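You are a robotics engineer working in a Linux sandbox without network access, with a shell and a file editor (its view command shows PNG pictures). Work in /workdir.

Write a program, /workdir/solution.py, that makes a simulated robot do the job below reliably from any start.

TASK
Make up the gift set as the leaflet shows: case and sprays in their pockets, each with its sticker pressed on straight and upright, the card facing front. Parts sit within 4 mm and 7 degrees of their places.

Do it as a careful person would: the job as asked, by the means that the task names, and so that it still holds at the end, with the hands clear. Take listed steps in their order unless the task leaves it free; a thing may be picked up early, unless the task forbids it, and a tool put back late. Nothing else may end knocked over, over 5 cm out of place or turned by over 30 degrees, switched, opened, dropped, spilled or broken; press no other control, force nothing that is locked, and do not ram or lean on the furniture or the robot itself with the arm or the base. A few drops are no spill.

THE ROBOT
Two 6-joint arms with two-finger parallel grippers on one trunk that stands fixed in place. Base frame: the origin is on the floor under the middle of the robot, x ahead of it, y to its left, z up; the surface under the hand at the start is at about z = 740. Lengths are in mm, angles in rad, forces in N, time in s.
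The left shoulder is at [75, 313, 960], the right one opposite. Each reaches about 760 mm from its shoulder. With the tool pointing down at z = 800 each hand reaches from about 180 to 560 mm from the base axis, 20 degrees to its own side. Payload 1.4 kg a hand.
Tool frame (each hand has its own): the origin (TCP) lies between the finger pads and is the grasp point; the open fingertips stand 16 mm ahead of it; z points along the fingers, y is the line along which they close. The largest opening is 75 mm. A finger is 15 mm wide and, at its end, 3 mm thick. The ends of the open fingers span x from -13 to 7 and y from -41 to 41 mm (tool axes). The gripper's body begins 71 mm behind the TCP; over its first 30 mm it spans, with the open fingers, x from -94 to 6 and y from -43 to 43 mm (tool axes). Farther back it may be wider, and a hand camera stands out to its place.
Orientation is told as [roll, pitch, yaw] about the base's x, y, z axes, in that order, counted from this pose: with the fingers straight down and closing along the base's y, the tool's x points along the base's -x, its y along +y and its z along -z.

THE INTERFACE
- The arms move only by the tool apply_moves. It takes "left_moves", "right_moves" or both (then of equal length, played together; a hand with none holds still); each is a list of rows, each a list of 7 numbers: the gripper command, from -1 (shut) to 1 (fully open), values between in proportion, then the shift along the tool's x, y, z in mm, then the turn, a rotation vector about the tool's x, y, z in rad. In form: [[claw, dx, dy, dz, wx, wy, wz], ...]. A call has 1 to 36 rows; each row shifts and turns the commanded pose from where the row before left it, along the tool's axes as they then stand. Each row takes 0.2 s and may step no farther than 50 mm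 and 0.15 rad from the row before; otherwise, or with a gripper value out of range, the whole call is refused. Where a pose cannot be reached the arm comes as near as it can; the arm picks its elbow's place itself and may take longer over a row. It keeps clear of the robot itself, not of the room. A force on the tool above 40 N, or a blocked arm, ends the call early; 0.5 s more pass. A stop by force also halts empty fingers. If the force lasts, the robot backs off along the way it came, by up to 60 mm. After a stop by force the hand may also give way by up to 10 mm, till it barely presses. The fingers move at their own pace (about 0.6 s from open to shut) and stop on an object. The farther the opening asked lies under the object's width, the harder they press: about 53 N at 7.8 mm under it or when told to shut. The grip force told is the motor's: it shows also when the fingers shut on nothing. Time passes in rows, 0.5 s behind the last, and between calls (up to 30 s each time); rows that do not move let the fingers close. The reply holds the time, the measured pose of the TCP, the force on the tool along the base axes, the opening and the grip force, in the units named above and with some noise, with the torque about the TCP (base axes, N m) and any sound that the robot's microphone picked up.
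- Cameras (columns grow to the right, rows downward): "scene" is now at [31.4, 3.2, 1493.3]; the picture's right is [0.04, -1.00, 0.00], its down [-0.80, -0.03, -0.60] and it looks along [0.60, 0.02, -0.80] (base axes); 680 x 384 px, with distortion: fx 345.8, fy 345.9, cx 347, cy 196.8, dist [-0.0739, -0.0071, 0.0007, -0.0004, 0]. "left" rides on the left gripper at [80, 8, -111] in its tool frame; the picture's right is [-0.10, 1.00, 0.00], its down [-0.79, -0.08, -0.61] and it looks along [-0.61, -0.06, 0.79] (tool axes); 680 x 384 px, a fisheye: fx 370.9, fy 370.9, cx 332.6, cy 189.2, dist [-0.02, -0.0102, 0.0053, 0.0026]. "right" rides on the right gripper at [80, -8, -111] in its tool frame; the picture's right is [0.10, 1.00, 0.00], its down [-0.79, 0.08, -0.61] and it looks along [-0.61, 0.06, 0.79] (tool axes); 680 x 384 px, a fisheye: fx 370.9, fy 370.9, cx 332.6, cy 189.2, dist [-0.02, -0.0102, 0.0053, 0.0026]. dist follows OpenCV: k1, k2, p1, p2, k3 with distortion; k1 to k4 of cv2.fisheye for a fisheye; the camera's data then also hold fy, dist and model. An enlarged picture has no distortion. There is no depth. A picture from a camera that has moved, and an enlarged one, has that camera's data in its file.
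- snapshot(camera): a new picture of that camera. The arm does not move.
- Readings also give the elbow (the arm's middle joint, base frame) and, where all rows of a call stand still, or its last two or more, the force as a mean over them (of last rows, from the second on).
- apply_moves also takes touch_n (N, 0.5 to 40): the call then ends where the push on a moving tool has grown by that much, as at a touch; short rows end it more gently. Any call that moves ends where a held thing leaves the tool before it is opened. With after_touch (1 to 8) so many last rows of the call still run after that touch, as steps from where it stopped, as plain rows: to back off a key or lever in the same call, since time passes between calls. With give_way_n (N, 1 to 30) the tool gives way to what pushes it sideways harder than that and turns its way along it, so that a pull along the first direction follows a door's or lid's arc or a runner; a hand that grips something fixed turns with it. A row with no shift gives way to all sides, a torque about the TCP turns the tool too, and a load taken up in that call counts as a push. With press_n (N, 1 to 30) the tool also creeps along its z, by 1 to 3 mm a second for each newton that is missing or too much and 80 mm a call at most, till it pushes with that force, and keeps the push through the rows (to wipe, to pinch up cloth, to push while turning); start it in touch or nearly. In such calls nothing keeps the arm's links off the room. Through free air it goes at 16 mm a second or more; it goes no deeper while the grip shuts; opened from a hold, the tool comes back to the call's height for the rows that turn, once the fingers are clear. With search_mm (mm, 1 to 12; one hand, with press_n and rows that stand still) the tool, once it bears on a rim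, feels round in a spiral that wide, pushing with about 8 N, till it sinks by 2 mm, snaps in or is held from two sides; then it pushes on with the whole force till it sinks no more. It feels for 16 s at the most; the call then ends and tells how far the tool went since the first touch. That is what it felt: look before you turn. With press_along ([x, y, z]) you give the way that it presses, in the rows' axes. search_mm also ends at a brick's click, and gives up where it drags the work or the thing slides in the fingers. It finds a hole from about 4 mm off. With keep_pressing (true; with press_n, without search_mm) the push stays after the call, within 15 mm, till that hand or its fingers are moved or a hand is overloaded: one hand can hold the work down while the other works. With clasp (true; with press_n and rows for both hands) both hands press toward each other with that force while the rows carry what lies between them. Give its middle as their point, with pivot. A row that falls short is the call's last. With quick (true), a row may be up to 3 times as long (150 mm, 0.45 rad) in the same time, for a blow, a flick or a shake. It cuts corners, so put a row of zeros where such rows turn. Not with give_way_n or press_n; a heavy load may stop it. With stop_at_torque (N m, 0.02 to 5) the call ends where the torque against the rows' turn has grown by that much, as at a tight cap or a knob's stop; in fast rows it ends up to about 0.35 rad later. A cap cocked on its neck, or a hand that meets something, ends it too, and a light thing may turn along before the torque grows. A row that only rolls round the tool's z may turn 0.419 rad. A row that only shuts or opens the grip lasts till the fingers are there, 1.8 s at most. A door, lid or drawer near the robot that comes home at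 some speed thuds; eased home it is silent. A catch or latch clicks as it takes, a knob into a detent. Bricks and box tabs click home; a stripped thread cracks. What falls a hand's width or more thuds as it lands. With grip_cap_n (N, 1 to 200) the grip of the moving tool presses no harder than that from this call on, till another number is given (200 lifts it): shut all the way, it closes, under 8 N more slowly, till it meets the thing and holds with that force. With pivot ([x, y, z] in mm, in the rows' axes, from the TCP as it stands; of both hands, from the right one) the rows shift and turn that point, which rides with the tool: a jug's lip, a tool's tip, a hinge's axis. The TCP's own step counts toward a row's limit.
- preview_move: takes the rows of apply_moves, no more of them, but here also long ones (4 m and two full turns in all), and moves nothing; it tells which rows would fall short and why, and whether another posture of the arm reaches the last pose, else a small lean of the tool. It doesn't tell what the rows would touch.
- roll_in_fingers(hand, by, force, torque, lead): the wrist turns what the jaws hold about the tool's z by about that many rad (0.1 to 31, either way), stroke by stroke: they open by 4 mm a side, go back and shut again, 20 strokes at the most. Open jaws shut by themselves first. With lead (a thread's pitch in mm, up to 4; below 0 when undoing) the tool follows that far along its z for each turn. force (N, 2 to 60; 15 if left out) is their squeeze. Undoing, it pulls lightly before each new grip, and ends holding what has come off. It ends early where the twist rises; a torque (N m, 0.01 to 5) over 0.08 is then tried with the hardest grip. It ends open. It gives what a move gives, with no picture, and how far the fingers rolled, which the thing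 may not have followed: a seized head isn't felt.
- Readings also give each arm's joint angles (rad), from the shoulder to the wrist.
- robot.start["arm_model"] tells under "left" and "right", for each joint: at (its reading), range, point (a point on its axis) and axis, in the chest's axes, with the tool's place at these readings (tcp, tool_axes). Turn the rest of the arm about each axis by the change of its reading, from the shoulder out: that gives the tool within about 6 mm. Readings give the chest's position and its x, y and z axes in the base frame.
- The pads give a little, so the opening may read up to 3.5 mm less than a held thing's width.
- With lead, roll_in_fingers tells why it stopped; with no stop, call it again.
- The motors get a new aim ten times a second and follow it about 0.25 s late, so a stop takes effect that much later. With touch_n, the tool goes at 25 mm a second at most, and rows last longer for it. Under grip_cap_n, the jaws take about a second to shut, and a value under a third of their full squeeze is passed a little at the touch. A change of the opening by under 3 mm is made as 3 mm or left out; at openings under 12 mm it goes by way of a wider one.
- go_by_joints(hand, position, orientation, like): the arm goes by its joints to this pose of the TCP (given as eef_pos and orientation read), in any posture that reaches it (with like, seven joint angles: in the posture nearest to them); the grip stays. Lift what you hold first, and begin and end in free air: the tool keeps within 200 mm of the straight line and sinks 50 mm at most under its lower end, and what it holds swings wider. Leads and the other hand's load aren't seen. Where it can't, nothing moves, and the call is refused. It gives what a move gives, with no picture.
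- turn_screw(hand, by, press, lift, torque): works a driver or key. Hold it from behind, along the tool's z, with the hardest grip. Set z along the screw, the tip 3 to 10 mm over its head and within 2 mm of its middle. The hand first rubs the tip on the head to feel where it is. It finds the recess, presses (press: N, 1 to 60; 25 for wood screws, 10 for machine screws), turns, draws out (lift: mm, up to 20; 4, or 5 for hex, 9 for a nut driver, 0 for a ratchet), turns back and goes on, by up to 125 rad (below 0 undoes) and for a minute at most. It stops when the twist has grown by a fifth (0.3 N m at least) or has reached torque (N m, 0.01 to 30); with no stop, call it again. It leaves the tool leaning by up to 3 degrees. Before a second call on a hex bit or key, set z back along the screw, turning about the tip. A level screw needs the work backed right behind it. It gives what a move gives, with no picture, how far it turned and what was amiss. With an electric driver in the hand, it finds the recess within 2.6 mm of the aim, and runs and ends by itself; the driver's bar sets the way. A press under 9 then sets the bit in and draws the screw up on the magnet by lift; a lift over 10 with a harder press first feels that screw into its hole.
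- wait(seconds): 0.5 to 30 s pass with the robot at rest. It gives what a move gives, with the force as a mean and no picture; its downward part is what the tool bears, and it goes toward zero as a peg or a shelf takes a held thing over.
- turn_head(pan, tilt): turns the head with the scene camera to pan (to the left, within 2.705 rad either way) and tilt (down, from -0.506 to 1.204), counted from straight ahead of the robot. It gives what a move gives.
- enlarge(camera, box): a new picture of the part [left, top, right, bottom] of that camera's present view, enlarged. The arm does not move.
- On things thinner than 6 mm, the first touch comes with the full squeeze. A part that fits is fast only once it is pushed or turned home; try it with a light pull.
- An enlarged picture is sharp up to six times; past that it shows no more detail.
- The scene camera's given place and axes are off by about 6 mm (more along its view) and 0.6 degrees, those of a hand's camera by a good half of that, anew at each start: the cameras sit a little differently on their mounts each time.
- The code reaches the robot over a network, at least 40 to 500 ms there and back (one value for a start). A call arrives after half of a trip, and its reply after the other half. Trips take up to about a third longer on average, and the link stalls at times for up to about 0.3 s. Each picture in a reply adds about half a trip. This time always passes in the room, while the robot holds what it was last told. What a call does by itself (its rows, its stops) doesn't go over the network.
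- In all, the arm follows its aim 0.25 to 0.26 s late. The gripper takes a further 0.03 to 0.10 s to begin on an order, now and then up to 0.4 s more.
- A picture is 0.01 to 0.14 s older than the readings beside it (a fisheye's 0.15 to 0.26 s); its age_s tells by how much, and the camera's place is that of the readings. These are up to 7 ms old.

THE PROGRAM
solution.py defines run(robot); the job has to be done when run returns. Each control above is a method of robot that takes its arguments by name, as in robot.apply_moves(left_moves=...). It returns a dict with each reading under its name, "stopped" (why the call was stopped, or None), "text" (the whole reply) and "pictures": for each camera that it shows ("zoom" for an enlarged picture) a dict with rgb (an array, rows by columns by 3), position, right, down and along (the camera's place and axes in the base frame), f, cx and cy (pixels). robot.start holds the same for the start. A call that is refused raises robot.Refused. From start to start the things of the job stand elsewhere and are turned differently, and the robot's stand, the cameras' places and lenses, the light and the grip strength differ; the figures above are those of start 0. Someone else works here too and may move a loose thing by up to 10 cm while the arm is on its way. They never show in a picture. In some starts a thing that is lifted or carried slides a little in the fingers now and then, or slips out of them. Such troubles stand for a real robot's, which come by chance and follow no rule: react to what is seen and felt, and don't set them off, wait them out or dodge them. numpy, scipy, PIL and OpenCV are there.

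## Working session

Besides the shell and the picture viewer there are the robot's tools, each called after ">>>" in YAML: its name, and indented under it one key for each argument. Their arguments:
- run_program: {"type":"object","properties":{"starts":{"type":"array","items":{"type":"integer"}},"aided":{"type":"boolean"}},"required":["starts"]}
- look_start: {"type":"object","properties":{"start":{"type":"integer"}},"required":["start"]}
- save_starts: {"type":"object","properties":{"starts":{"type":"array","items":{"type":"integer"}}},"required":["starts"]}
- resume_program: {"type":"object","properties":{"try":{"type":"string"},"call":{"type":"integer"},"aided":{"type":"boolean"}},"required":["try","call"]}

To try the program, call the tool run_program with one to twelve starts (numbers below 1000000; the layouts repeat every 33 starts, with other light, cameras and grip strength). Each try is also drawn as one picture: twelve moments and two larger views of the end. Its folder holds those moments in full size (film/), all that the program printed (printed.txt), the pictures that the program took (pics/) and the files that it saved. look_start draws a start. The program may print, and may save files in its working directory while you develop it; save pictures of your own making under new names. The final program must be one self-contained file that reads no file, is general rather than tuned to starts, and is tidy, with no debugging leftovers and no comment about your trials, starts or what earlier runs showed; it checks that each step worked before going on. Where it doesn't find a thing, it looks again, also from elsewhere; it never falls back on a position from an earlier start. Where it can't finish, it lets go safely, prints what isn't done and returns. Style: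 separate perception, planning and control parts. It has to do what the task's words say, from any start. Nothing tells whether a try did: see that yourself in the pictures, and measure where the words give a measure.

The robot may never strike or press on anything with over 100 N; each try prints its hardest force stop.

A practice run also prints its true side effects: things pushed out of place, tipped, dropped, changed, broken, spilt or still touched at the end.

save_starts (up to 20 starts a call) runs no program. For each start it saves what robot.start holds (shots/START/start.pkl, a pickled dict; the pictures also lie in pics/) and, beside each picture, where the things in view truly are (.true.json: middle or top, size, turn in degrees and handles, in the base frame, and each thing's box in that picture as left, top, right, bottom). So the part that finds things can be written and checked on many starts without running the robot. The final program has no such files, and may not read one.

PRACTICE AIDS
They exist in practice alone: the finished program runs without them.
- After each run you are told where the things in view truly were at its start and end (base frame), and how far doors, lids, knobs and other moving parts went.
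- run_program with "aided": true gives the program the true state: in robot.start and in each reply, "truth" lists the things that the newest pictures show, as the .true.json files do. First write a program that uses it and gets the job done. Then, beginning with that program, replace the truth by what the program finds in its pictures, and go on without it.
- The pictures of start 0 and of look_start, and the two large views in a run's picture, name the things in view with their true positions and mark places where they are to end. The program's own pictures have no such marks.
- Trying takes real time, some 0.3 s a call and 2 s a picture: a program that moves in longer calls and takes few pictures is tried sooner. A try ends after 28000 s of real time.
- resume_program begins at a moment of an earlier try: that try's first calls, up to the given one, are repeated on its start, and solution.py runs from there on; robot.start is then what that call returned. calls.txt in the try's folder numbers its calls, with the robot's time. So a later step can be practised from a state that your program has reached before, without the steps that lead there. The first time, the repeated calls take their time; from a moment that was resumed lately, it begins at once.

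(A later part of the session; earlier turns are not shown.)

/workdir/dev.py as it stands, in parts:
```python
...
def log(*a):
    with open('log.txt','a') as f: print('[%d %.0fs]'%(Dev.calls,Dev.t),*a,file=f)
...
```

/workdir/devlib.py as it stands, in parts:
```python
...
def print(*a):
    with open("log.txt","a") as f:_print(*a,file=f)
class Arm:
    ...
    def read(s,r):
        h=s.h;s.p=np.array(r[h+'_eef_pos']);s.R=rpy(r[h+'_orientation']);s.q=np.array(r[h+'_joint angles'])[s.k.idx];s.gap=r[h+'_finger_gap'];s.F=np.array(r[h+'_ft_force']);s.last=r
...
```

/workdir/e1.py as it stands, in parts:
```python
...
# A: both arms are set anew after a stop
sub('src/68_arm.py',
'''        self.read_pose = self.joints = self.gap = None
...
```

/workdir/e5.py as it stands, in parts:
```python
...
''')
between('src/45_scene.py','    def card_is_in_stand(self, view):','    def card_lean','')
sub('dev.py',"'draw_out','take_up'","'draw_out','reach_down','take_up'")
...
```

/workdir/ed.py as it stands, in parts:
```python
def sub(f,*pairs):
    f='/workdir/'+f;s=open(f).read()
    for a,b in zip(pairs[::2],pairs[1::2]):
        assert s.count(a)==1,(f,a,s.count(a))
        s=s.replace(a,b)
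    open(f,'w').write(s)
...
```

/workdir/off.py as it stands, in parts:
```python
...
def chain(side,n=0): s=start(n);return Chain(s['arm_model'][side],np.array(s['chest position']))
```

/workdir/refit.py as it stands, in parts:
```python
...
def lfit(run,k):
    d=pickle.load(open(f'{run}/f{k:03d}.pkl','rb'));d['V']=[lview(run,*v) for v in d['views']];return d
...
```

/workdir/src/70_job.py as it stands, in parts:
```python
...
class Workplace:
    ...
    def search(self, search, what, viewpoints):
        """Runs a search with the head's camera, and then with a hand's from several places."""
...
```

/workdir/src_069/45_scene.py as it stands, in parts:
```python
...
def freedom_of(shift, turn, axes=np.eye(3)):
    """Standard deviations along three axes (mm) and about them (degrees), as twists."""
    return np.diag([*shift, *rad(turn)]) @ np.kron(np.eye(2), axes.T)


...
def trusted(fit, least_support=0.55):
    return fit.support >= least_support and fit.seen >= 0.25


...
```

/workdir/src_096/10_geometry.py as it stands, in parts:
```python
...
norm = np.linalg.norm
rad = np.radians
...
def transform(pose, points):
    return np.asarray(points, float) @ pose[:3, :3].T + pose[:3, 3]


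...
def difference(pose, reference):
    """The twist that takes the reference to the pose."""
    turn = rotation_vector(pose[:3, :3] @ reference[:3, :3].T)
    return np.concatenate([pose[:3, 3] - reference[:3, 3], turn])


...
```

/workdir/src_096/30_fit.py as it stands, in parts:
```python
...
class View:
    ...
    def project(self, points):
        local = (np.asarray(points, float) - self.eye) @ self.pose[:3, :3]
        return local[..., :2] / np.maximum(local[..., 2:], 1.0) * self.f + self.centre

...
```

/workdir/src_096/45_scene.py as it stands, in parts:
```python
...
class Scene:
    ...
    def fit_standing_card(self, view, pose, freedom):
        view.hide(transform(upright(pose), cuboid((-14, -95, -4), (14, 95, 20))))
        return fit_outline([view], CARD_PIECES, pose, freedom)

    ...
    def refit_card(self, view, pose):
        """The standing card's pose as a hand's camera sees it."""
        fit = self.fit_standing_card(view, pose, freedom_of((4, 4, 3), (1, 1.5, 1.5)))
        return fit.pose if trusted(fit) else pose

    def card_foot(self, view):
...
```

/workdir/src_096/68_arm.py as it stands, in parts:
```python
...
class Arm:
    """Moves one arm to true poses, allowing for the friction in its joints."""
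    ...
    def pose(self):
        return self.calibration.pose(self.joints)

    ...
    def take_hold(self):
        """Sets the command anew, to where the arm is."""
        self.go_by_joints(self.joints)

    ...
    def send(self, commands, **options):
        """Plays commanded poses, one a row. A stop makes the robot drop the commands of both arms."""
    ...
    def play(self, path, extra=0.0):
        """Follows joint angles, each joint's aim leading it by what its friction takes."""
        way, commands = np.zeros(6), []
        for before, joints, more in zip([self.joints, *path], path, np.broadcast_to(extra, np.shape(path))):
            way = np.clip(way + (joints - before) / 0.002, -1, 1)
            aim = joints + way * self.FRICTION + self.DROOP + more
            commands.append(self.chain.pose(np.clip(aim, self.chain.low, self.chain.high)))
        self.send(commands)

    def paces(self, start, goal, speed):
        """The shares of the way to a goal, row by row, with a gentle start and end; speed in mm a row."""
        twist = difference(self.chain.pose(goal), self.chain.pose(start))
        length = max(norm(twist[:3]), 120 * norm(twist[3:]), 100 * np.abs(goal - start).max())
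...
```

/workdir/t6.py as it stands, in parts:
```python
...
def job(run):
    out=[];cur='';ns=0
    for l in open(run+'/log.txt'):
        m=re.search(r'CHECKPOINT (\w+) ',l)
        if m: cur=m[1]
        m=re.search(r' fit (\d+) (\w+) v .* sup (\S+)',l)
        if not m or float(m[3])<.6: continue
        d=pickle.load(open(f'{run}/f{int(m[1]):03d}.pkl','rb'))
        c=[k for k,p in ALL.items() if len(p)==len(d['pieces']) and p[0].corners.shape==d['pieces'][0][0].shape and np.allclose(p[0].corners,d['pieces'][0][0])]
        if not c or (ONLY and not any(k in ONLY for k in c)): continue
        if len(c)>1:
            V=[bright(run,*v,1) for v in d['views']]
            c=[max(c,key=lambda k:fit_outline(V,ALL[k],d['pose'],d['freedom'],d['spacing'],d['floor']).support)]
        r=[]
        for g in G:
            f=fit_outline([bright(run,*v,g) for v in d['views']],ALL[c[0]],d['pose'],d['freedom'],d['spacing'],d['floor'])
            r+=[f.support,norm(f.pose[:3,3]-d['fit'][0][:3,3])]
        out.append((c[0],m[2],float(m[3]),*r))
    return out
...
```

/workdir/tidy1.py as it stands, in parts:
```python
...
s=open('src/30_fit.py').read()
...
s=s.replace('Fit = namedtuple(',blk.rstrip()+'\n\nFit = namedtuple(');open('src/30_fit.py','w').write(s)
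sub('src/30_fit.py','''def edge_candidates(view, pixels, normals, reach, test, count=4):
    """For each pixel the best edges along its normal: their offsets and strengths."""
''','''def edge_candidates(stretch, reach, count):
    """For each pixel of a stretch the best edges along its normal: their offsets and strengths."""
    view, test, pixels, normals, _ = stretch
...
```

View /workdir/m.png

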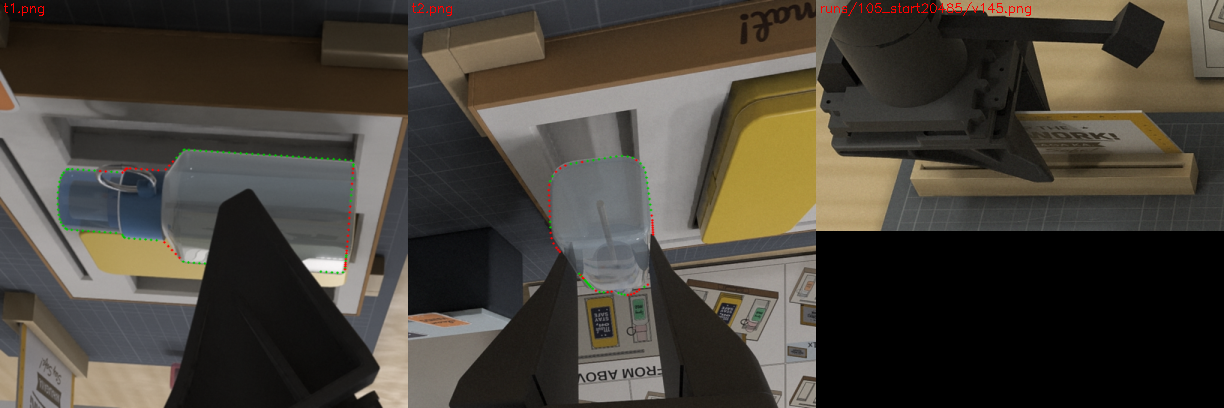

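```bash
cd /workdir && cat src/30_fit.py | sed -n 1,194p; python3 - <<'E'
from refit import *
r='runs/105_start20485'
for k in (115,116):
    d=lfit(r,k);v=d['V'][0];im=v.raw.copy()
    for P,c in ((d['pose'],(0,255,0)),(d['fit'][0],(0,0,255))):
        q=np.array([[0,-80,20],[0,-80,122],[0,80,122],[0,80,20]],float)
        pts=np.vstack([np.linspace(a,b,20) for a,b in zip(q,q[1:])])
        for u in v.project(transform(P,pts)): cv2.circle(im,tuple(int(x) for x in u),2,c,-1)
    cv2.imwrite('t%d.png'%(k-114),im)
E
python3 mont.py m.png 2 0.8 t1.png t2.png
```

```text
# ---------------------------------------------------------------------------
# Perception: pictures, and fitting a known outline to them
# ---------------------------------------------------------------------------

class View:
    """An enlarged (undistorted) picture with the pose of its camera."""

    def __init__(self, picture, pose, gains=None):
        self.rgb = cv2.GaussianBlur(np.asarray(picture["rgb"], np.float32), (0, 0), 0.7)
        if gains is not None:
            self.rgb *= np.float32(gains)
        self.f = float(picture["f"])
        self.centre = np.array([picture["cx"], picture["cy"]], float)
        self.pose = pose
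        self.hidden = []

    @property
    def eye(self):
        return self.pose[:3, 3]

    def project(self, points):
        local = (np.asarray(points, float) - self.eye) @ self.pose[:3, :3]
        return local[..., :2] / np.maximum(local[..., 2:], 1.0) * self.f + self.centre

    def grain(self, points):
        """The pixels that a step of the search for edges takes: one, or more where things are near."""
        return max(1.0, 0.28 * self.f / norm(points.mean(0) - self.eye))

    def colours(self, pixels):
        pixels = np.asarray(pixels, np.float32)
        grid = pixels if pixels.ndim == 3 else pixels[None]
        found = cv2.remap(self.rgb, grid, None, cv2.INTER_LINEAR, borderMode=cv2.BORDER_REPLICATE)
        return found.reshape(pixels.shape[:-1] + (3,))

    def shows(self, pixels, margin=2):
        """Which pixels lie in the picture and outside all that is known to be in the way."""
        size = np.array(self.rgb.shape[1::-1])
        seen = np.all((pixels >= margin) & (pixels < size - margin), -1)
        for outline in self.hidden:
            seen &= ~within(outline, pixels, 2.0)
        return seen

    def hide(self, points):
        """Marks the convex body with these corners as being in the way."""
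        pixels = self.project(points)
        self.hidden.append(pixels[hull_order(pixels)])


def hull_order(pixels):
    return cv2.convexHull(pixels.astype(np.float32), returnPoints=False).ravel()


def outward_normals(polygon):
    along = np.roll(polygon, -1, 0) - polygon
    return np.column_stack([along[:, 1], -along[:, 0]]) / (norm(along, axis=1)[:, None] + 1e-9)


def within(polygon, pixels, margin):
    """Which pixels lie in a convex polygon that is widened by a margin."""
    normals = outward_normals(polygon)
    return np.all(pixels @ normals.T - np.sum(polygon * normals, 1) < margin, -1)


Piece = namedtuple("Piece", "corners test solid", defaults=(False,))
Piece.__doc__ = """A convex part of a thing, with a test of the colours on both sides of its outline.
A solid piece hides the outlines of the other pieces."""

Stretch = namedtuple("Stretch", "view test pixels normals jacobian")
Stretch.__doc__ = """What a view shows of one piece's outline, with how it moves as the thing does."""

Fit = namedtuple("Fit", "pose support seen covariance")
Fit.__doc__ = """A fitted pose, the share of the seen outline that lies on edges, and the share seen."""


def outline_samples(view, pieces, pose, spacing):
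    """Points on each piece's outline as seen from the view, with their normals in the picture."""
    shapes = []
    for piece in pieces:
        corners = transform(pose, piece.corners)
        pixels = view.project(corners)
        order = hull_order(pixels)
        shapes.append((corners[order], pixels[order]))
    samples = []
    for index, (corners, polygon) in enumerate(shapes):
        sides = np.roll(corners, -1, 0) - corners
        lengths = norm(sides, axis=1) + 1e-9
        ends = np.cumsum(lengths)
        places = np.arange(spacing / 2, ends[-1], spacing)
        side = np.searchsorted(ends, places)
        points = corners[side] + sides[side] * (1 - (ends[side] - places) / lengths[side])[:, None]
        pixels = view.project(points)
        free = np.ones(len(points), bool)
        for other, piece in enumerate(pieces):
            if piece.solid and other != index:
                free &= ~within(shapes[other][1], pixels, 1.0)
        samples.append((points[free], outward_normals(polygon)[side][free]))
    return samples


def edge_candidates(stretch, reach, count):
    """For each pixel of a stretch the best edges along its normal: their offsets and strengths."""
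    view, test, pixels, normals, _ = stretch
    steps = np.arange(-reach - 2, reach + 3, dtype=float)
    lines = pixels[:, None] + steps[None, :, None] * normals[:, None]
    colours = view.colours(lines)
    slope = norm(colours[:, 2:] - colours[:, :-2], axis=2)
    before, here, after = slope[:, :-2], slope[:, 1:-1], slope[:, 2:]
    contrast = here / (colours[:, 2:-2].sum(2) + 60.0)
    strength = contrast ** 2 / (contrast ** 2 + 0.02 ** 2) * test(colours[:, :-4], colours[:, 4:])
    strength *= (here >= before) & (here > after) & view.shows(lines[:, 2:-2])
    offsets = steps[2:-2] + 0.5 * (before - after) / np.minimum(before - 2 * here + after, -1e-6)
    best = np.argsort(-strength, axis=1)[:, :count]
    return np.take_along_axis(offsets, best, 1).clip(-2 * reach, 2 * reach), np.take_along_axis(strength, best, 1)


def pixel_jacobian(view, points, normals, origin):
    """How far each point moves along its normal, in pixels, for a twist about the origin."""
    axes = view.pose[:3, :3]
    local = (points - view.eye) @ axes
    depth = np.maximum(local[:, 2:], 1.0)
    pull = np.column_stack([normals, -np.sum(normals * local[:, :2] / depth, 1)]) * view.f / depth @ axes.T
    return np.hstack([pull, np.cross(points - origin, pull)])


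def match_edges(jacobian, offsets, strengths, state, starts, widths):
    """Slides an outline onto edge candidates from several starts, and keeps the best result.

    `state` is the present deviation from the expected pose in standard deviations;
    the starts and the result are steps from there."""
    steps = starts.copy()
    weight = min(1.0, 60.0 / len(offsets))
    for width in widths:
        misses = offsets[None] - (steps @ jacobian.T)[:, :, None]
        likeness = strengths[None] * np.exp(-0.5 * (misses / width) ** 2)
        shares = likeness / (likeness.sum(2, keepdims=True) + 0.15)
        scale = weight / (0.6 * width) ** 2
        information = np.einsum("hn,ni,nj->hij", shares.sum(2) * scale, jacobian, jacobian, optimize=True)
        information += np.eye(len(state))
        pull = ((shares * offsets[None]).sum(2) * scale) @ jacobian - state
        steps = np.linalg.solve(information, pull[..., None])[..., 0]
    misses = offsets[None] - (steps @ jacobian.T)[:, :, None]
    hits = (strengths[None] * np.exp(-0.5 * (misses / widths[-1]) ** 2)).max(2)
    best = np.argmax(2.0 * weight * hits.sum(1) - 0.5 * ((steps + state) ** 2).sum(1))
    return steps[best], hits[best], information[best]


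def seen_stretches(views, pieces, pose, spacing, floor):
    """The stretches of a thing's outline that the views show, and their share of the whole."""
    stretches, total = [], 0
    for view in views:
        for piece, (points, normals) in zip(pieces, outline_samples(view, pieces, pose, spacing)):
            seen = view.shows(view.project(points)) & (points[:, 2] > floor)
            total += len(points)
            if seen.any():
                points, normals = points[seen], normals[seen]
                grain = view.grain(points)
                jacobian = pixel_jacobian(view, points, normals, pose[:3, 3]) / grain
                stretches.append(Stretch(view, piece.test, view.project(points), normals * grain, jacobian))
    return stretches, sum(len(stretch.pixels) for stretch in stretches) / max(total, 1)


def fit_outline(views, pieces, pose, freedom, spacing=2.0, floor=-np.inf):
    """Fits a thing's pose to pictures. The rows of `freedom` are the twists, one
    standard deviation each, by which it may differ from the expected pose.
    What lies below the height `floor` is taken as hidden."""
    freedom = np.asarray(freedom, float)
    expected, state = pose, np.zeros(len(freedom))
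    random = np.random.default_rng(0)
    for stage, (limit, tries) in enumerate([(150, 48), (14, 12), (5, 1), (4, 1)]):
        stretches, seen = seen_stretches(views, pieces, pose, spacing, floor)
        if sum(len(stretch.pixels) for stretch in stretches) < 12:
            return Fit(expected, 0.0, 0.0, freedom.T @ freedom)
        jacobian = np.vstack([stretch.jacobian for stretch in stretches]) @ freedom.T
        spread = np.percentile(norm(jacobian, axis=1), 80)
        reach = int(np.clip(3 * spread, 4, limit))
        candidates = [edge_candidates(stretch, reach, 6 if reach > 20 else 3) for stretch in stretches]
        offsets, strengths = (np.vstack(part) for part in zip(*candidates))
        starts = random.normal(size=(tries, len(state))) * min(1.2, reach / (2.5 * spread))
        starts[0] = 0
        widths = np.geomspace(max(reach / 5, 1.2), 1.0 if stage else max(1.2, reach / 30), 8)
        step, hits, information = match_edges(jacobian, offsets, strengths, state, starts, widths)
        state = state + step
        pose = displaced(expected, state @ freedom)
    covariance = freedom.T @ np.linalg.solve(information, freedom)
    return Fit(pose, float(np.mean(hits > 0.25)), seen, covariance)


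def freedom_of(shift, turn, axes=np.eye(3)):
    """Standard deviations along three axes (mm) and about them (degrees), as twists."""
    return np.diag([*shift, *rad(turn)]) @ np.kron(np.eye(2), axes.T)


def trusted(fit, least_support=0.55):
    return fit.support >= least_support and fit.seen >= 0.25
```

View /workdir/m.png

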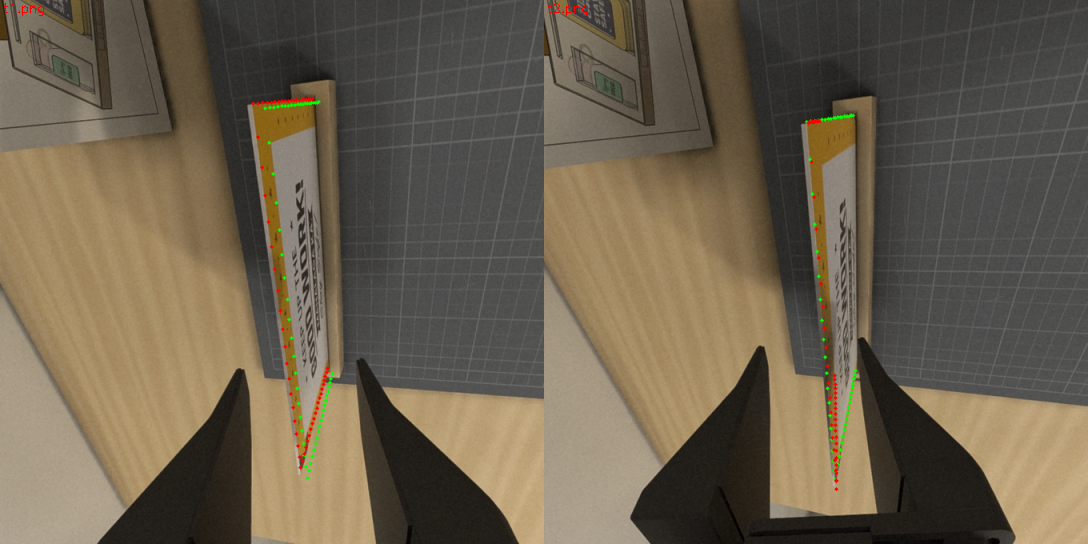

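```bash
cd /workdir && python3 - <<'E'
import glob,re,numpy as np
np.set_printoptions(precision=1,suppress=True,linewidth=200)
A=[];B=[];N=[]
for r in sorted(glob.glob('runs/0[789]*')+glob.glob('runs/1*')):
    if int(r[5:8])<76: continue
    try: L=open(r+'/log.txt').read().split('\n')
    except: continue
    k=None
    for l in L:
        if '> CardStep approach' in l: k=0
        m=re.search(r'fit_standing_card v .* sup ([\d.]+) seen ([\d.]+) d \[(.*?)\] \[(.*?)\]deg .*rpy\[(.*?)\]',l)
        if m and k is not None and k<2:
            v=[float(m.group(1))*100,float(m.group(2))*100]+[float(x) for g in (3,4,5) for x in m.group(g).split()]
            (A,B)[k].append(v);k+=1
            if k==2: N.append(r[5:])
for M in (np.array(A),np.array(B)):
    print(len(M),'sup seen dx dy dz rx ry rz roll pitch yaw');print(np.percentile(M,[0,2,10,50,90,98,100],axis=0))
B=np.array(B);A=np.array(A)
for i in np.argsort(-np.abs(B[:,2]))[:6]: print(N[i],A[i],B[i])
E
grep -l SHORT runs/08[4-9]*/log.txt runs/09[0-7]*/log.txt runs/10*/log.txt | while read f; do echo "$f $(grep -c SHORT $f)"; done | sed 's/runs\///; s/\/log.txt//' | tr '\n' ';'
```

```text
113 sup seen dx dy dz rx ry rz roll pitch yaw
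[[  0.   27.  -14.   -4.8 -13.3  -0.3  -0.6  -1.2  -0.5  -3.8  -1.3]
 [ 86.2  41.7  -5.   -4.1  -7.9  -0.1  -0.3  -0.4  -0.3  -3.8  -1.1]
 [ 90.   47.   -1.9  -0.4  -6.9   0.   -0.2  -0.1  -0.1  -3.6  -0.6]
 [ 92.   49.    0.8   1.7  -5.1   0.4   0.3   0.1   0.2  -3.1  -0.1]
 [ 92.   52.    3.2   4.6  -2.7   0.6   0.6   0.3   0.4  -2.    0.3]
 [ 93.   53.    4.8   6.3   0.5   0.7   1.1   0.4   0.5   2.8   0.6]
 [ 94.   66.   16.8   7.7  11.1   1.    2.    0.5   0.7   5.7   0.7]]
113 sup seen dx dy dz rx ry rz roll pitch yaw
[[  0.    0.   -1.5  -1.7  -3.7  -0.2  -9.9  -0.1  -0.3 -13.   -1.3]
 [  0.    1.2  -1.2  -1.6  -3.1  -0.2  -0.7  -0.1  -0.2  -3.7  -0.9]
 [ 70.2  46.   -0.4  -1.   -2.5  -0.1  -0.1   0.   -0.1  -3.4  -0.5]
 [ 81.   48.    0.1  -0.3  -0.8   0.    0.1   0.    0.3  -2.8  -0.1]
 [ 89.   50.8   1.2   0.5   0.    0.2   0.7   0.2   0.5  -1.9   0.4]
 [ 91.   53.    2.9   1.2   1.1   0.4   1.3   0.2   0.7   2.8   0.6]
 [ 92.   70.   18.6   4.9   8.6   0.7   1.8   0.3   0.9   3.9   0.6]]
105_start20485 [92.  49.   4.3 -1.6 -5.  -0.1  0.4  0.1 -0.3 -3.2  0.5] [ 73.   70.   18.6   0.8   8.6   0.3  -9.9   0.2  -0.1 -13.    0.6]
091_start10047 [90.  51.   1.9  4.7 -3.3  0.5 -0.1  0.4  0.1 -3.4  0.3] [91.  51.   3.9  0.1  0.6  0.1 -0.3 -0.   0.3 -3.7  0.3]
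085_start7341 [88.  44.  -5.6  5.4 -6.7 -0.3  1.9 -0.1 -0.5 -1.7 -0.1] [90.  55.   3.1  1.7  0.9  0.7 -1.   0.3  0.2 -2.7  0.1]
091_start10012 [91.  48.   2.6  0.5 -7.2  0.3  0.9 -0.1  0.3 -2.8  0.6] [41.  47.   2.1 -0.8 -3.7 -0.  -0.7 -0.1  0.3 -3.5  0.5]
081_start7308 [92.  52.   1.3  1.7 -4.7  0.5  0.3  0.3  0.3 -2.  -0.1] [91.  53.   2.  -0.8  0.2 -0.   0.1 -0.1  0.3 -1.9 -0.1]
081_start7296 [92.  51.   1.3  1.2 -6.4  0.5  0.1  0.2  0.3 -2.   0.1] [85.  50.   1.7 -0.1 -0.3 -0.  -0.2  0.1  0.2 -2.2  0.2]
085_start7339 1;091_start9966 2;100_start20164 1;100_start20168 1;100_start20169 1;100_start20179 1;105_start20485 24;
```

```bash
cd /workdir && python3 - <<'E'
import glob,re,numpy as np,collections
D=collections.defaultdict(list)
for r in sorted(glob.glob('runs/091*')+glob.glob('runs/095*')+glob.glob('runs/085*')+glob.glob('runs/105*')):
    if '20485' in r: continue
    for l in open(r+'/moves.txt'):
        m=re.search(r'^\d+ (\w) (\w+) to .* err \[(.*?)\] \[(.*?)\]deg',l)
        if m: D[m.group(2)].append((np.linalg.norm([float(x) for x in m.group(3).split()]),np.linalg.norm([float(x) for x in m.group(4).split()])))
for k,v in D.items():
    v=np.array(v);print('%-12s n%5d  mm p99 %.1f max %.1f  deg p99 %.1f max %.1f  >2deg %d'%(k,len(v),np.percentile(v[:,0],99),v[:,0].max(),np.percentile(v[:,1],99),v[:,1].max(),(v[:,1]>2).sum()))
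E
grep SHORT runs/085_start7339/log.txt runs/091_start9966/log.txt runs/100_start2016[48]/log.txt | sed 's/  */ /g' | cut -c1-220
```

```text
approach     n  333  mm p99 4.1 max 5.3  deg p99 0.8 max 0.8  >2deg 0
pick         n  144  mm p99 4.2 max 4.8  deg p99 0.8 max 0.8  >2deg 0
put          n  476  mm p99 9.8 max 10.3  deg p99 1.0 max 1.3  >2deg 0
settle       n 1337  mm p99 6.2 max 8.5  deg p99 1.0 max 1.3  >2deg 0
back_off     n  197  mm p99 9.5 max 11.9  deg p99 1.5 max 2.6  >2deg 1
check        n  138  mm p99 5.8 max 6.5  deg p99 1.0 max 1.2  >2deg 0
peel         n  469  mm p99 5.6 max 7.5  deg p99 0.9 max 1.2  >2deg 0
line_up      n  360  mm p99 3.9 max 4.9  deg p99 1.0 max 1.2  >2deg 0
release      n  318  mm p99 6.1 max 8.1  deg p99 1.1 max 1.3  >2deg 0
unpin        n  117  mm p99 5.4 max 8.2  deg p99 0.7 max 0.8  >2deg 0
press        n  234  mm p99 8.1 max 12.1  deg p99 0.9 max 2.0  >2deg 0
draw_out     n  215  mm p99 15.5 max 23.5  deg p99 3.7 max 4.7  >2deg 26
reach_down   n   46  mm p99 6.6 max 6.7  deg p99 1.2 max 1.3  >2deg 0
stand        n   39  mm p99 2.8 max 3.0  deg p99 0.5 max 0.5  >2deg 0
change_grip  n   78  mm p99 2.8 max 3.1  deg p99 0.5 max 0.6  >2deg 0
insert       n  171  mm p99 9.3 max 10.8  deg p99 0.9 max 1.2  >2deg 0
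let_go       n   39  mm p99 3.1 max 3.1  deg p99 0.6 max 0.6  >2deg 0
straighten   n   60  mm p99 6.4 max 6.6  deg p99 1.0 max 1.0  >2deg 0
recover      n    8  mm p99 6.4 max 6.5  deg p99 1.1 max 1.1  >2deg 0
lift         n    8  mm p99 5.4 max 5.5  deg p99 1.0 max 1.0  >2deg 0
pin_down     n   33  mm p99 6.0 max 6.1  deg p99 1.1 max 1.1  >2deg 0
runs/085_start7339/log.txt:[410 765s] SHORT left [17.5 1.1 16.8] [ 0.2 -4.7 0.1]deg from [-0.06 1.03 0.92 0.85 1.58 1.57] to [-0.06 1.01 0.86 0.94 1.58 1.57] got [-0.06 1.01 0.83 0.89 1.58 1.57] rows 4
runs/091_start9966/log.txt:[462 816s] SHORT left [14.8 1.4 6.6] [ 0.2 -4. 0.3]deg from [-0.08 1.03 0.95 0.82 1.52 1.47] to [-0.08 1.04 0.93 0.83 1.52 1.47] got [-0.08 1.03 0.94 0.76 1.52 1.48] rows 1
runs/091_start9966/log.txt:[463 817s] SHORT left [18.2 1.5 9.4] [ 0.3 -4.7 0.3]deg from [-0.08 1.03 0.94 0.76 1.52 1.48] to [-0.08 1.02 0.87 0.91 1.51 1.47] got [-0.08 1.02 0.87 0.84 1.52 1.48] rows 3
runs/100_start20164/log.txt:[57 78s] SHORT left [ -1.1 -41.8 12.3] [-7.1 -1.8 -3.4]deg from [ 0.39 1.16 0.84 0.93 1.26 -0.97] to [ 0.4 1.17 0.82 0.91 1.22 -0.97] got [ 0.44 1.16 0.82 0.83 1.12 -0.96] rows 6
runs/100_start20168/log.txt:[53 62s] SHORT left [ 0.7 -26.3 6. ] [-3.3 -1.7 -2.2]deg from [ 0.38 1.13 0.9 0.86 1.18 -0.98] to [ 0.39 1.13 0.9 0.84 1.18 -0.98] got [ 0.42 1.13 0.9 0.8 1.14 -0.98] rows 4
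```

```bash
cd /workdir && python3 - <<'E'
from ed import sub
sub('src/68_arm.py','''        """Follows joint angles, each joint's aim leading it by what its friction takes."""
''','''        """Follows joint angles, each joint's aim leading it by what its friction takes. If the hand ends far off
        without pushing, the robot may have cut its command short, so that is set anew."""
''','''        self.send(commands)

    def paces''','''        self.send(commands)
        if not np.any(extra) and norm(difference(self.read_pose, self.chain.pose(path[-1]))[3:]) > rad(2.2):
            self.take_hold()

    def paces''')
sub('src/45_scene.py','''        """The standing card's pose as a hand's camera sees it."""
        fit = self.fit_standing_card(view, pose, freedom_of((4, 4, 3), (1, 1.5, 1.5)))
        return fit.pose if trusted(fit) else pose
''','''        """The standing card's pose as a hand's camera sees it. A fit that leans it quite otherwise has
        caught only its upper edge."""
        fit = self.fit_standing_card(view, pose, freedom_of((4, 4, 3), (1, 1.5, 1.5)))
        return fit.pose if trusted(fit) and abs(difference(fit.pose, pose)[4]) < rad(3) else pose
''')
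E
cat >> dev.py <<'E'
_th=Arm.take_hold
def _th2(s):
    if sys._getframe(1).f_code.co_name=='play': log('RESYNC',s.side,s.joints)
    _th(s)
Arm.take_hold=_th2
E
sh build.sh
```

```text
(no output)
```

>>> run_program:
  starts: [20485,20793,20794,20797,20798,20801,20802,20803,20805,20807,20808,20809]
  aided: true

```text
start 20485: the program ran to its end; ended at 921 s after 456 calls; force stops 0; side effects: none; picture: runs/106_start20485/film.png
truly, at the start (base frame, mm): yellow mask case middle [490.0, 192.0, 759.0], turned -88.0 degrees; pink pocket spray middle [509.0, 372.0, 765.0], turned 84.0 degrees; blue pocket spray middle [496.0, 269.0, 765.0], turned -86.0 degrees; navy sticker middle [556.0, -260.0, 814.0], turned -90.0 degrees; green sticker middle [543.0, -320.0, 814.0], turned -90.0 degrees; orange sticker middle [543.0, -200.0, 814.0], turned -90.0 degrees; yellow greeting card middle [627.0, 290.0, 811.0], turned -90.0 degrees; pen pot middle [-15.0, 630.0, 799.0], turned 180.0 degrees; sticker peel block middle [572.0, -260.0, 781.0], turned -90.0 degrees
truly, at the end (base frame, mm): yellow mask case middle [489.0, 5.0, 774.0], turned -90.0 degrees; pink pocket spray middle [488.0, 80.0, 777.0], turned -90.0 degrees; blue pocket spray middle [488.0, -85.0, 777.0], turned -90.0 degrees; navy sticker middle [489.0, 6.0, 785.0], turned -90.0 degrees; green sticker middle [467.0, 87.0, 794.0], turned -90.0 degrees; orange sticker middle [467.0, -79.0, 794.0], turned -91.0 degrees; yellow greeting card middle [563.0, 5.0, 814.0], turned -90.0 degrees; pen pot middle [-15.0, 630.0, 799.0], turned 180.0 degrees; sticker peel block middle [571.0, -260.0, 781.0], turned -90.0 degrees
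The gift set is made up.

start 20793: the program ran to its end; ended at 792 s after 480 calls; force stops 0; side effects: none; picture: runs/106_start20793/film.png
truly, at the start (base frame, mm): yellow mask case middle [490.0, 192.0, 759.0], turned -88.0 degrees; pink pocket spray middle [499.0, 347.0, 765.0], turned -95.0 degrees; blue pocket spray middle [496.0, 269.0, 765.0], turned -86.0 degrees; navy sticker middle [556.0, -260.0, 814.0], turned -90.0 degrees; green sticker middle [543.0, -320.0, 814.0], turned -90.0 degrees; orange sticker middle [543.0, -200.0, 814.0], turned -90.0 degrees; yellow greeting card middle [628.0, 290.0, 811.0], turned -90.0 degrees; pen pot middle [-15.0, 630.0, 799.0], turned 180.0 degrees; sticker peel block middle [572.0, -260.0, 781.0], turned -90.0 degrees
truly, at the end (base frame, mm): yellow mask case middle [489.0, 5.0, 774.0], turned -90.0 degrees; pink pocket spray middle [489.0, 79.0, 777.0], turned -90.0 degrees; blue pocket spray middle [488.0, -86.0, 777.0], turned -90.0 degrees; navy sticker middle [489.0, 4.0, 785.0], turned -90.0 degrees; green sticker middle [469.0, 85.0, 794.0], turned -89.0 degrees; orange sticker middle [467.0, -79.0, 794.0], turned -90.0 degrees; yellow greeting card middle [564.0, 5.0, 814.0], turned -90.0 degrees; pen pot middle [-15.0, 630.0, 799.0], turned 180.0 degrees; sticker peel block middle [572.0, -260.0, 781.0], turned -90.0 degrees
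The gift set is made up.

start 20794: the program ran to its end; ended at 878 s after 453 calls; force stops 0; side effects: none; picture: runs/106_start20794/film.png
truly, at the start (base frame, mm): yellow mask case middle [490.0, 192.0, 759.0], turned -88.0 degrees; pink pocket spray middle [499.0, 347.0, 765.0], turned -95.0 degrees; blue pocket spray middle [496.0, 269.0, 765.0], turned -86.0 degrees; navy sticker middle [556.0, -260.0, 814.0], turned -90.0 degrees; green sticker middle [543.0, -320.0, 814.0], turned -90.0 degrees; orange sticker middle [543.0, -200.0, 814.0], turned -90.0 degrees; yellow greeting card middle [627.0, 290.0, 811.0], turned -90.0 degrees; gift box middle [500.0, 5.0, 760.0], turned -90.0 degrees; gift set board middle [545.0, 5.0, 753.0], turned -90.0 degrees; sticker peel block middle [572.0, -260.0, 781.0], turned -90.0 degrees
truly, at the end (base frame, mm): yellow mask case middle [489.0, 4.0, 774.0], turned -90.0 degrees; pink pocket spray middle [490.0, 79.0, 777.0], turned -90.0 degrees; blue pocket spray middle [490.0, -86.0, 777.0], turned -90.0 degrees; navy sticker middle [489.0, 5.0, 785.0], turned -90.0 degrees; green sticker middle [468.0, 88.0, 794.0], turned -89.0 degrees; orange sticker middle [469.0, -78.0, 794.0], turned -90.0 degrees; yellow greeting card middle [565.0, 4.0, 814.0], turned -90.0 degrees; sticker peel block middle [570.0, -260.0, 781.0], turned -90.0 degrees
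The gift set is made up.

start 20797: the program ran to its end; ended at 770 s after 490 calls; force stops 0; side effects: none; picture: runs/106_start20797/film.png
truly, at the start (base frame, mm): yellow mask case middle [490.0, 192.0, 759.0], turned -88.0 degrees; pink pocket spray middle [499.0, 347.0, 765.0], turned -95.0 degrees; blue pocket spray middle [496.0, 269.0, 765.0], turned -86.0 degrees; navy sticker middle [556.0, -260.0, 814.0], turned -90.0 degrees; green sticker middle [543.0, -320.0, 814.0], turned -90.0 degrees; orange sticker middle [543.0, -200.0, 814.0], turned -90.0 degrees; yellow greeting card middle [628.0, 290.0, 811.0], turned -90.0 degrees; pen pot middle [-15.0, 630.0, 799.0], turned 180.0 degrees; sticker peel block middle [572.0, -260.0, 781.0], turned -90.0 degrees
truly, at the end (base frame, mm): yellow mask case middle [489.0, 4.0, 774.0], turned -90.0 degrees; pink pocket spray middle [489.0, 79.0, 777.0], turned -90.0 degrees; blue pocket spray middle [490.0, -86.0, 777.0], turned -90.0 degrees; navy sticker middle [488.0, 6.0, 785.0], turned -90.0 degrees; green sticker middle [467.0, 85.0, 794.0], turned -90.0 degrees; orange sticker middle [468.0, -78.0, 794.0], turned -90.0 degrees; yellow greeting card middle [565.0, 4.0, 814.0], turned -90.0 degrees; pen pot middle [-15.0, 630.0, 799.0], turned 180.0 degrees; sticker peel block middle [571.0, -260.0, 781.0], turned -90.0 degrees
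The gift set is made up.

start 20798: the program ran to its end; ended at 923 s after 487 calls; force stops 0; side effects: none; picture: runs/106_start20798/film.png
truly, at the start (base frame, mm): yellow mask case middle [490.0, 192.0, 759.0], turned -88.0 degrees; pink pocket spray middle [499.0, 347.0, 765.0], turned -95.0 degrees; blue pocket spray middle [496.0, 269.0, 765.0], turned -86.0 degrees; navy sticker middle [556.0, -260.0, 814.0], turned -90.0 degrees; green sticker middle [543.0, -320.0, 814.0], turned -90.0 degrees; orange sticker middle [543.0, -200.0, 814.0], turned -90.0 degrees; yellow greeting card middle [628.0, 290.0, 811.0], turned -90.0 degrees; pen pot middle [-15.0, 630.0, 799.0], turned 180.0 degrees; sticker peel block middle [572.0, -260.0, 781.0], turned -90.0 degrees
truly, at the end (base frame, mm): yellow mask case middle [490.0, 6.0, 774.0], turned -90.0 degrees; pink pocket spray middle [488.0, 81.0, 777.0], turned -90.0 degrees; blue pocket spray middle [489.0, -85.0, 777.0], turned -90.0 degrees; navy sticker middle [491.0, 7.0, 785.0], turned -90.0 degrees; green sticker middle [466.0, 88.0, 794.0], turned -89.0 degrees; orange sticker middle [467.0, -77.0, 794.0], turned -90.0 degrees; yellow greeting card middle [565.0, 6.0, 814.0], turned -90.0 degrees; pen pot middle [-15.0, 630.0, 799.0], turned 180.0 degrees; sticker peel block middle [572.0, -260.0, 781.0], turned -90.0 degrees
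The gift set is made up.

start 20801: the program ran to its end; ended at 746 s after 479 calls; force stops 0; side effects: none; picture: runs/106_start20801/film.png
truly, at the start (base frame, mm): yellow mask case middle [490.0, 192.0, 759.0], turned -88.0 degrees; pink pocket spray middle [499.0, 347.0, 765.0], turned -95.0 degrees; blue pocket spray middle [496.0, 269.0, 765.0], turned -86.0 degrees; navy sticker middle [556.0, -260.0, 814.0], turned -90.0 degrees; green sticker middle [543.0, -320.0, 814.0], turned -90.0 degrees; orange sticker middle [543.0, -200.0, 814.0], turned -90.0 degrees; yellow greeting card middle [628.0, 290.0, 811.0], turned -90.0 degrees; pen pot middle [-15.0, 630.0, 799.0], turned 180.0 degrees; sticker peel block middle [572.0, -260.0, 781.0], turned -90.0 degrees
truly, at the end (base frame, mm): yellow mask case middle [489.0, 5.0, 774.0], turned -90.0 degrees; pink pocket spray middle [489.0, 81.0, 777.0], turned -90.0 degrees; blue pocket spray middle [488.0, -85.0, 777.0], turned -90.0 degrees; navy sticker middle [489.0, 6.0, 785.0], turned -90.0 degrees; green sticker middle [468.0, 87.0, 794.0], turned -90.0 degrees; orange sticker middle [467.0, -77.0, 794.0], turned -89.0 degrees; yellow greeting card middle [561.0, 6.0, 814.0], turned -90.0 degrees; pen pot middle [-15.0, 630.0, 799.0], turned 180.0 degrees; sticker peel block middle [571.0, -260.0, 781.0], turned -90.0 degrees
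The gift set is made up.

start 20802: the program ran to its end; ended at 741 s after 424 calls; force stops 0; side effects: none; picture: runs/106_start20802/film.png
truly, at the start (base frame, mm): yellow mask case middle [490.0, 192.0, 759.0], turned -88.0 degrees; pink pocket spray middle [499.0, 347.0, 765.0], turned -95.0 degrees; blue pocket spray middle [496.0, 269.0, 765.0], turned -86.0 degrees; navy sticker middle [556.0, -260.0, 814.0], turned -90.0 degrees; green sticker middle [543.0, -320.0, 814.0], turned -90.0 degrees; orange sticker middle [543.0, -200.0, 814.0], turned -90.0 degrees; yellow greeting card middle [627.0, 290.0, 811.0], turned -90.0 degrees; pen pot middle [-15.0, 630.0, 799.0], turned 180.0 degrees; sticker peel block middle [572.0, -260.0, 781.0], turned -90.0 degrees
truly, at the end (base frame, mm): yellow mask case middle [490.0, 5.0, 774.0], turned -90.0 degrees; pink pocket spray middle [488.0, 80.0, 777.0], turned -90.0 degrees; blue pocket spray middle [490.0, -86.0, 777.0], turned -90.0 degrees; navy sticker middle [490.0, 4.0, 785.0], turned -90.0 degrees; green sticker middle [467.0, 87.0, 794.0], turned -90.0 degrees; orange sticker middle [469.0, -79.0, 794.0], turned -90.0 degrees; yellow greeting card middle [562.0, 5.0, 814.0], turned -90.0 degrees; pen pot middle [-15.0, 630.0, 799.0], turned 180.0 degrees; sticker peel block middle [570.0, -260.0, 781.0], turned -90.0 degrees
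The gift set is made up.

start 20803: the program ran to its end; ended at 738 s after 469 calls; force stops 0; side effects: none; picture: runs/106_start20803/film.png
truly, at the start (base frame, mm): yellow mask case middle [490.0, 192.0, 759.0], turned -88.0 degrees; pink pocket spray middle [499.0, 347.0, 765.0], turned -95.0 degrees; blue pocket spray middle [496.0, 269.0, 765.0], turned -86.0 degrees; navy sticker middle [556.0, -260.0, 814.0], turned -90.0 degrees; green sticker middle [543.0, -320.0, 814.0], turned -90.0 degrees; orange sticker middle [543.0, -200.0, 814.0], turned -90.0 degrees; yellow greeting card middle [628.0, 290.0, 811.0], turned -90.0 degrees; sticker peel block middle [572.0, -260.0, 781.0], turned -90.0 degrees; gift box middle [500.0, 5.0, 760.0], turned -90.0 degrees; gift set board middle [545.0, 5.0, 753.0], turned -90.0 degrees
truly, at the end (base frame, mm): yellow mask case middle [489.0, 5.0, 774.0], turned -90.0 degrees; pink pocket spray middle [489.0, 79.0, 777.0], turned -89.0 degrees; blue pocket spray middle [489.0, -86.0, 777.0], turned -90.0 degrees; navy sticker middle [488.0, 6.0, 785.0], turned -89.0 degrees; green sticker middle [468.0, 86.0, 794.0], turned -88.0 degrees; orange sticker middle [468.0, -80.0, 794.0], turned -90.0 degrees; yellow greeting card middle [564.0, 4.0, 814.0], turned -90.0 degrees; sticker peel block middle [570.0, -260.0, 781.0], turned -90.0 degrees
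The gift set is made up.

start 20805: the program ran to its end; ended at 873 s after 495 calls; force stops 0; side effects: none; picture: runs/106_start20805/film.png
truly, at the start (base frame, mm): yellow mask case middle [490.0, 192.0, 759.0], turned -88.0 degrees; pink pocket spray middle [499.0, 347.0, 765.0], turned -95.0 degrees; blue pocket spray middle [496.0, 269.0, 765.0], turned -86.0 degrees; navy sticker middle [556.0, -260.0, 814.0], turned -90.0 degrees; green sticker middle [543.0, -320.0, 814.0], turned -90.0 degrees; orange sticker middle [543.0, -200.0, 814.0], turned -90.0 degrees; yellow greeting card middle [627.0, 290.0, 811.0], turned -90.0 degrees; pen pot middle [-15.0, 630.0, 799.0], turned 180.0 degrees; sticker peel block middle [572.0, -260.0, 781.0], turned -90.0 degrees
truly, at the end (base frame, mm): yellow mask case middle [488.0, 4.0, 774.0], turned -90.0 degrees; pink pocket spray middle [490.0, 78.0, 777.0], turned -90.0 degrees; blue pocket spray middle [490.0, -86.0, 777.0], turned -90.0 degrees; navy sticker middle [488.0, 2.0, 785.0], turned -91.0 degrees; green sticker middle [468.0, 87.0, 794.0], turned -90.0 degrees; orange sticker middle [469.0, -79.0, 794.0], turned -90.0 degrees; yellow greeting card middle [564.0, 4.0, 814.0], turned -90.0 degrees; pen pot middle [-15.0, 630.0, 799.0], turned 180.0 degrees; sticker peel block middle [572.0, -260.0, 781.0], turned -90.0 degrees
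The gift set is made up.

start 20807: the program ran to its end; ended at 786 s after 449 calls; force stops 0; side effects: none; picture: runs/106_start20807/film.png
truly, at the start (base frame, mm): yellow mask case middle [490.0, 192.0, 759.0], turned -88.0 degrees; pink pocket spray middle [499.0, 347.0, 765.0], turned -95.0 degrees; blue pocket spray middle [496.0, 269.0, 765.0], turned -86.0 degrees; navy sticker middle [556.0, -260.0, 814.0], turned -90.0 degrees; green sticker middle [543.0, -320.0, 814.0], turned -90.0 degrees; orange sticker middle [543.0, -200.0, 814.0], turned -90.0 degrees; yellow greeting card middle [627.0, 290.0, 811.0], turned -90.0 degrees; pen pot middle [-15.0, 630.0, 799.0], turned 180.0 degrees; sticker peel block middle [572.0, -260.0, 781.0], turned -90.0 degrees
truly, at the end (base frame, mm): yellow mask case middle [489.0, 5.0, 774.0], turned -90.0 degrees; pink pocket spray middle [490.0, 80.0, 777.0], turned -90.0 degrees; blue pocket spray middle [488.0, -86.0, 777.0], turned -90.0 degrees; navy sticker middle [489.0, 5.0, 785.0], turned -90.0 degrees; green sticker middle [468.0, 87.0, 794.0], turned -90.0 degrees; orange sticker middle [468.0, -78.0, 794.0], turned -90.0 degrees; yellow greeting card middle [564.0, 5.0, 814.0], turned -90.0 degrees; pen pot middle [-15.0, 630.0, 799.0], turned 180.0 degrees; sticker peel block middle [570.0, -260.0, 781.0], turned -90.0 degrees
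The gift set is made up.

start 20808: the program ran to its end; ended at 750 s after 458 calls; force stops 0; side effects: none; picture: runs/106_start20808/film.png
truly, at the start (base frame, mm): yellow mask case middle [490.0, 192.0, 759.0], turned -88.0 degrees; pink pocket spray middle [515.0, 381.0, 765.0], turned 15.0 degrees; blue pocket spray middle [496.0, 269.0, 765.0], turned -86.0 degrees; navy sticker middle [556.0, -260.0, 814.0], turned -90.0 degrees; green sticker middle [543.0, -320.0, 814.0], turned -90.0 degrees; orange sticker middle [543.0, -200.0, 814.0], turned -90.0 degrees; yellow greeting card middle [627.0, 290.0, 811.0], turned -90.0 degrees; pen pot middle [-15.0, 630.0, 799.0], turned 180.0 degrees; sticker peel block middle [572.0, -260.0, 781.0], turned -90.0 degrees
truly, at the end (base frame, mm): yellow mask case middle [490.0, 4.0, 774.0], turned -90.0 degrees; pink pocket spray middle [490.0, 79.0, 777.0], turned -91.0 degrees; blue pocket spray middle [490.0, -85.0, 777.0], turned -90.0 degrees; navy sticker middle [488.0, 4.0, 785.0], turned -90.0 degrees; green sticker middle [468.0, 86.0, 794.0], turned -90.0 degrees; orange sticker middle [469.0, -77.0, 794.0], turned -90.0 degrees; yellow greeting card middle [563.0, 4.0, 814.0], turned -90.0 degrees; pen pot middle [-15.0, 630.0, 799.0], turned 180.0 degrees; sticker peel block middle [570.0, -260.0, 781.0], turned -90.0 degrees
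The gift set is made up.

start 20809: the program ran to its end; ended at 739 s after 482 calls; force stops 0; side effects: none; picture: runs/106_start20809/film.png
truly, at the start (base frame, mm): yellow mask case middle [490.0, 242.0, 759.0], turned -88.0 degrees; pink pocket spray middle [506.0, 426.0, 765.0], turned 33.0 degrees; blue pocket spray middle [496.0, 319.0, 765.0], turned -86.0 degrees; navy sticker middle [556.0, -210.0, 814.0], turned -90.0 degrees; green sticker middle [543.0, -270.0, 814.0], turned -90.0 degrees; orange sticker middle [543.0, -150.0, 814.0], turned -90.0 degrees; yellow greeting card middle [628.0, 340.0, 811.0], turned -90.0 degrees; pen pot middle [-15.0, 680.0, 799.0], turned 180.0 degrees; sticker peel block middle [572.0, -210.0, 781.0], turned -90.0 degrees
truly, at the end (base frame, mm): yellow mask case middle [488.0, 55.0, 774.0], turned -90.0 degrees; pink pocket spray middle [489.0, 129.0, 777.0], turned -90.0 degrees; blue pocket spray middle [488.0, -36.0, 777.0], turned -90.0 degrees; navy sticker middle [487.0, 54.0, 785.0], turned -90.0 degrees; green sticker middle [469.0, 135.0, 794.0], turned -90.0 degrees; orange sticker middle [468.0, -28.0, 794.0], turned -90.0 degrees; yellow greeting card middle [564.0, 54.0, 814.0], turned -90.0 degrees; pen pot middle [-15.0, 680.0, 799.0], turned 180.0 degrees; sticker peel block middle [571.0, -210.0, 781.0], turned -90.0 degrees
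The gift set is made up.
```

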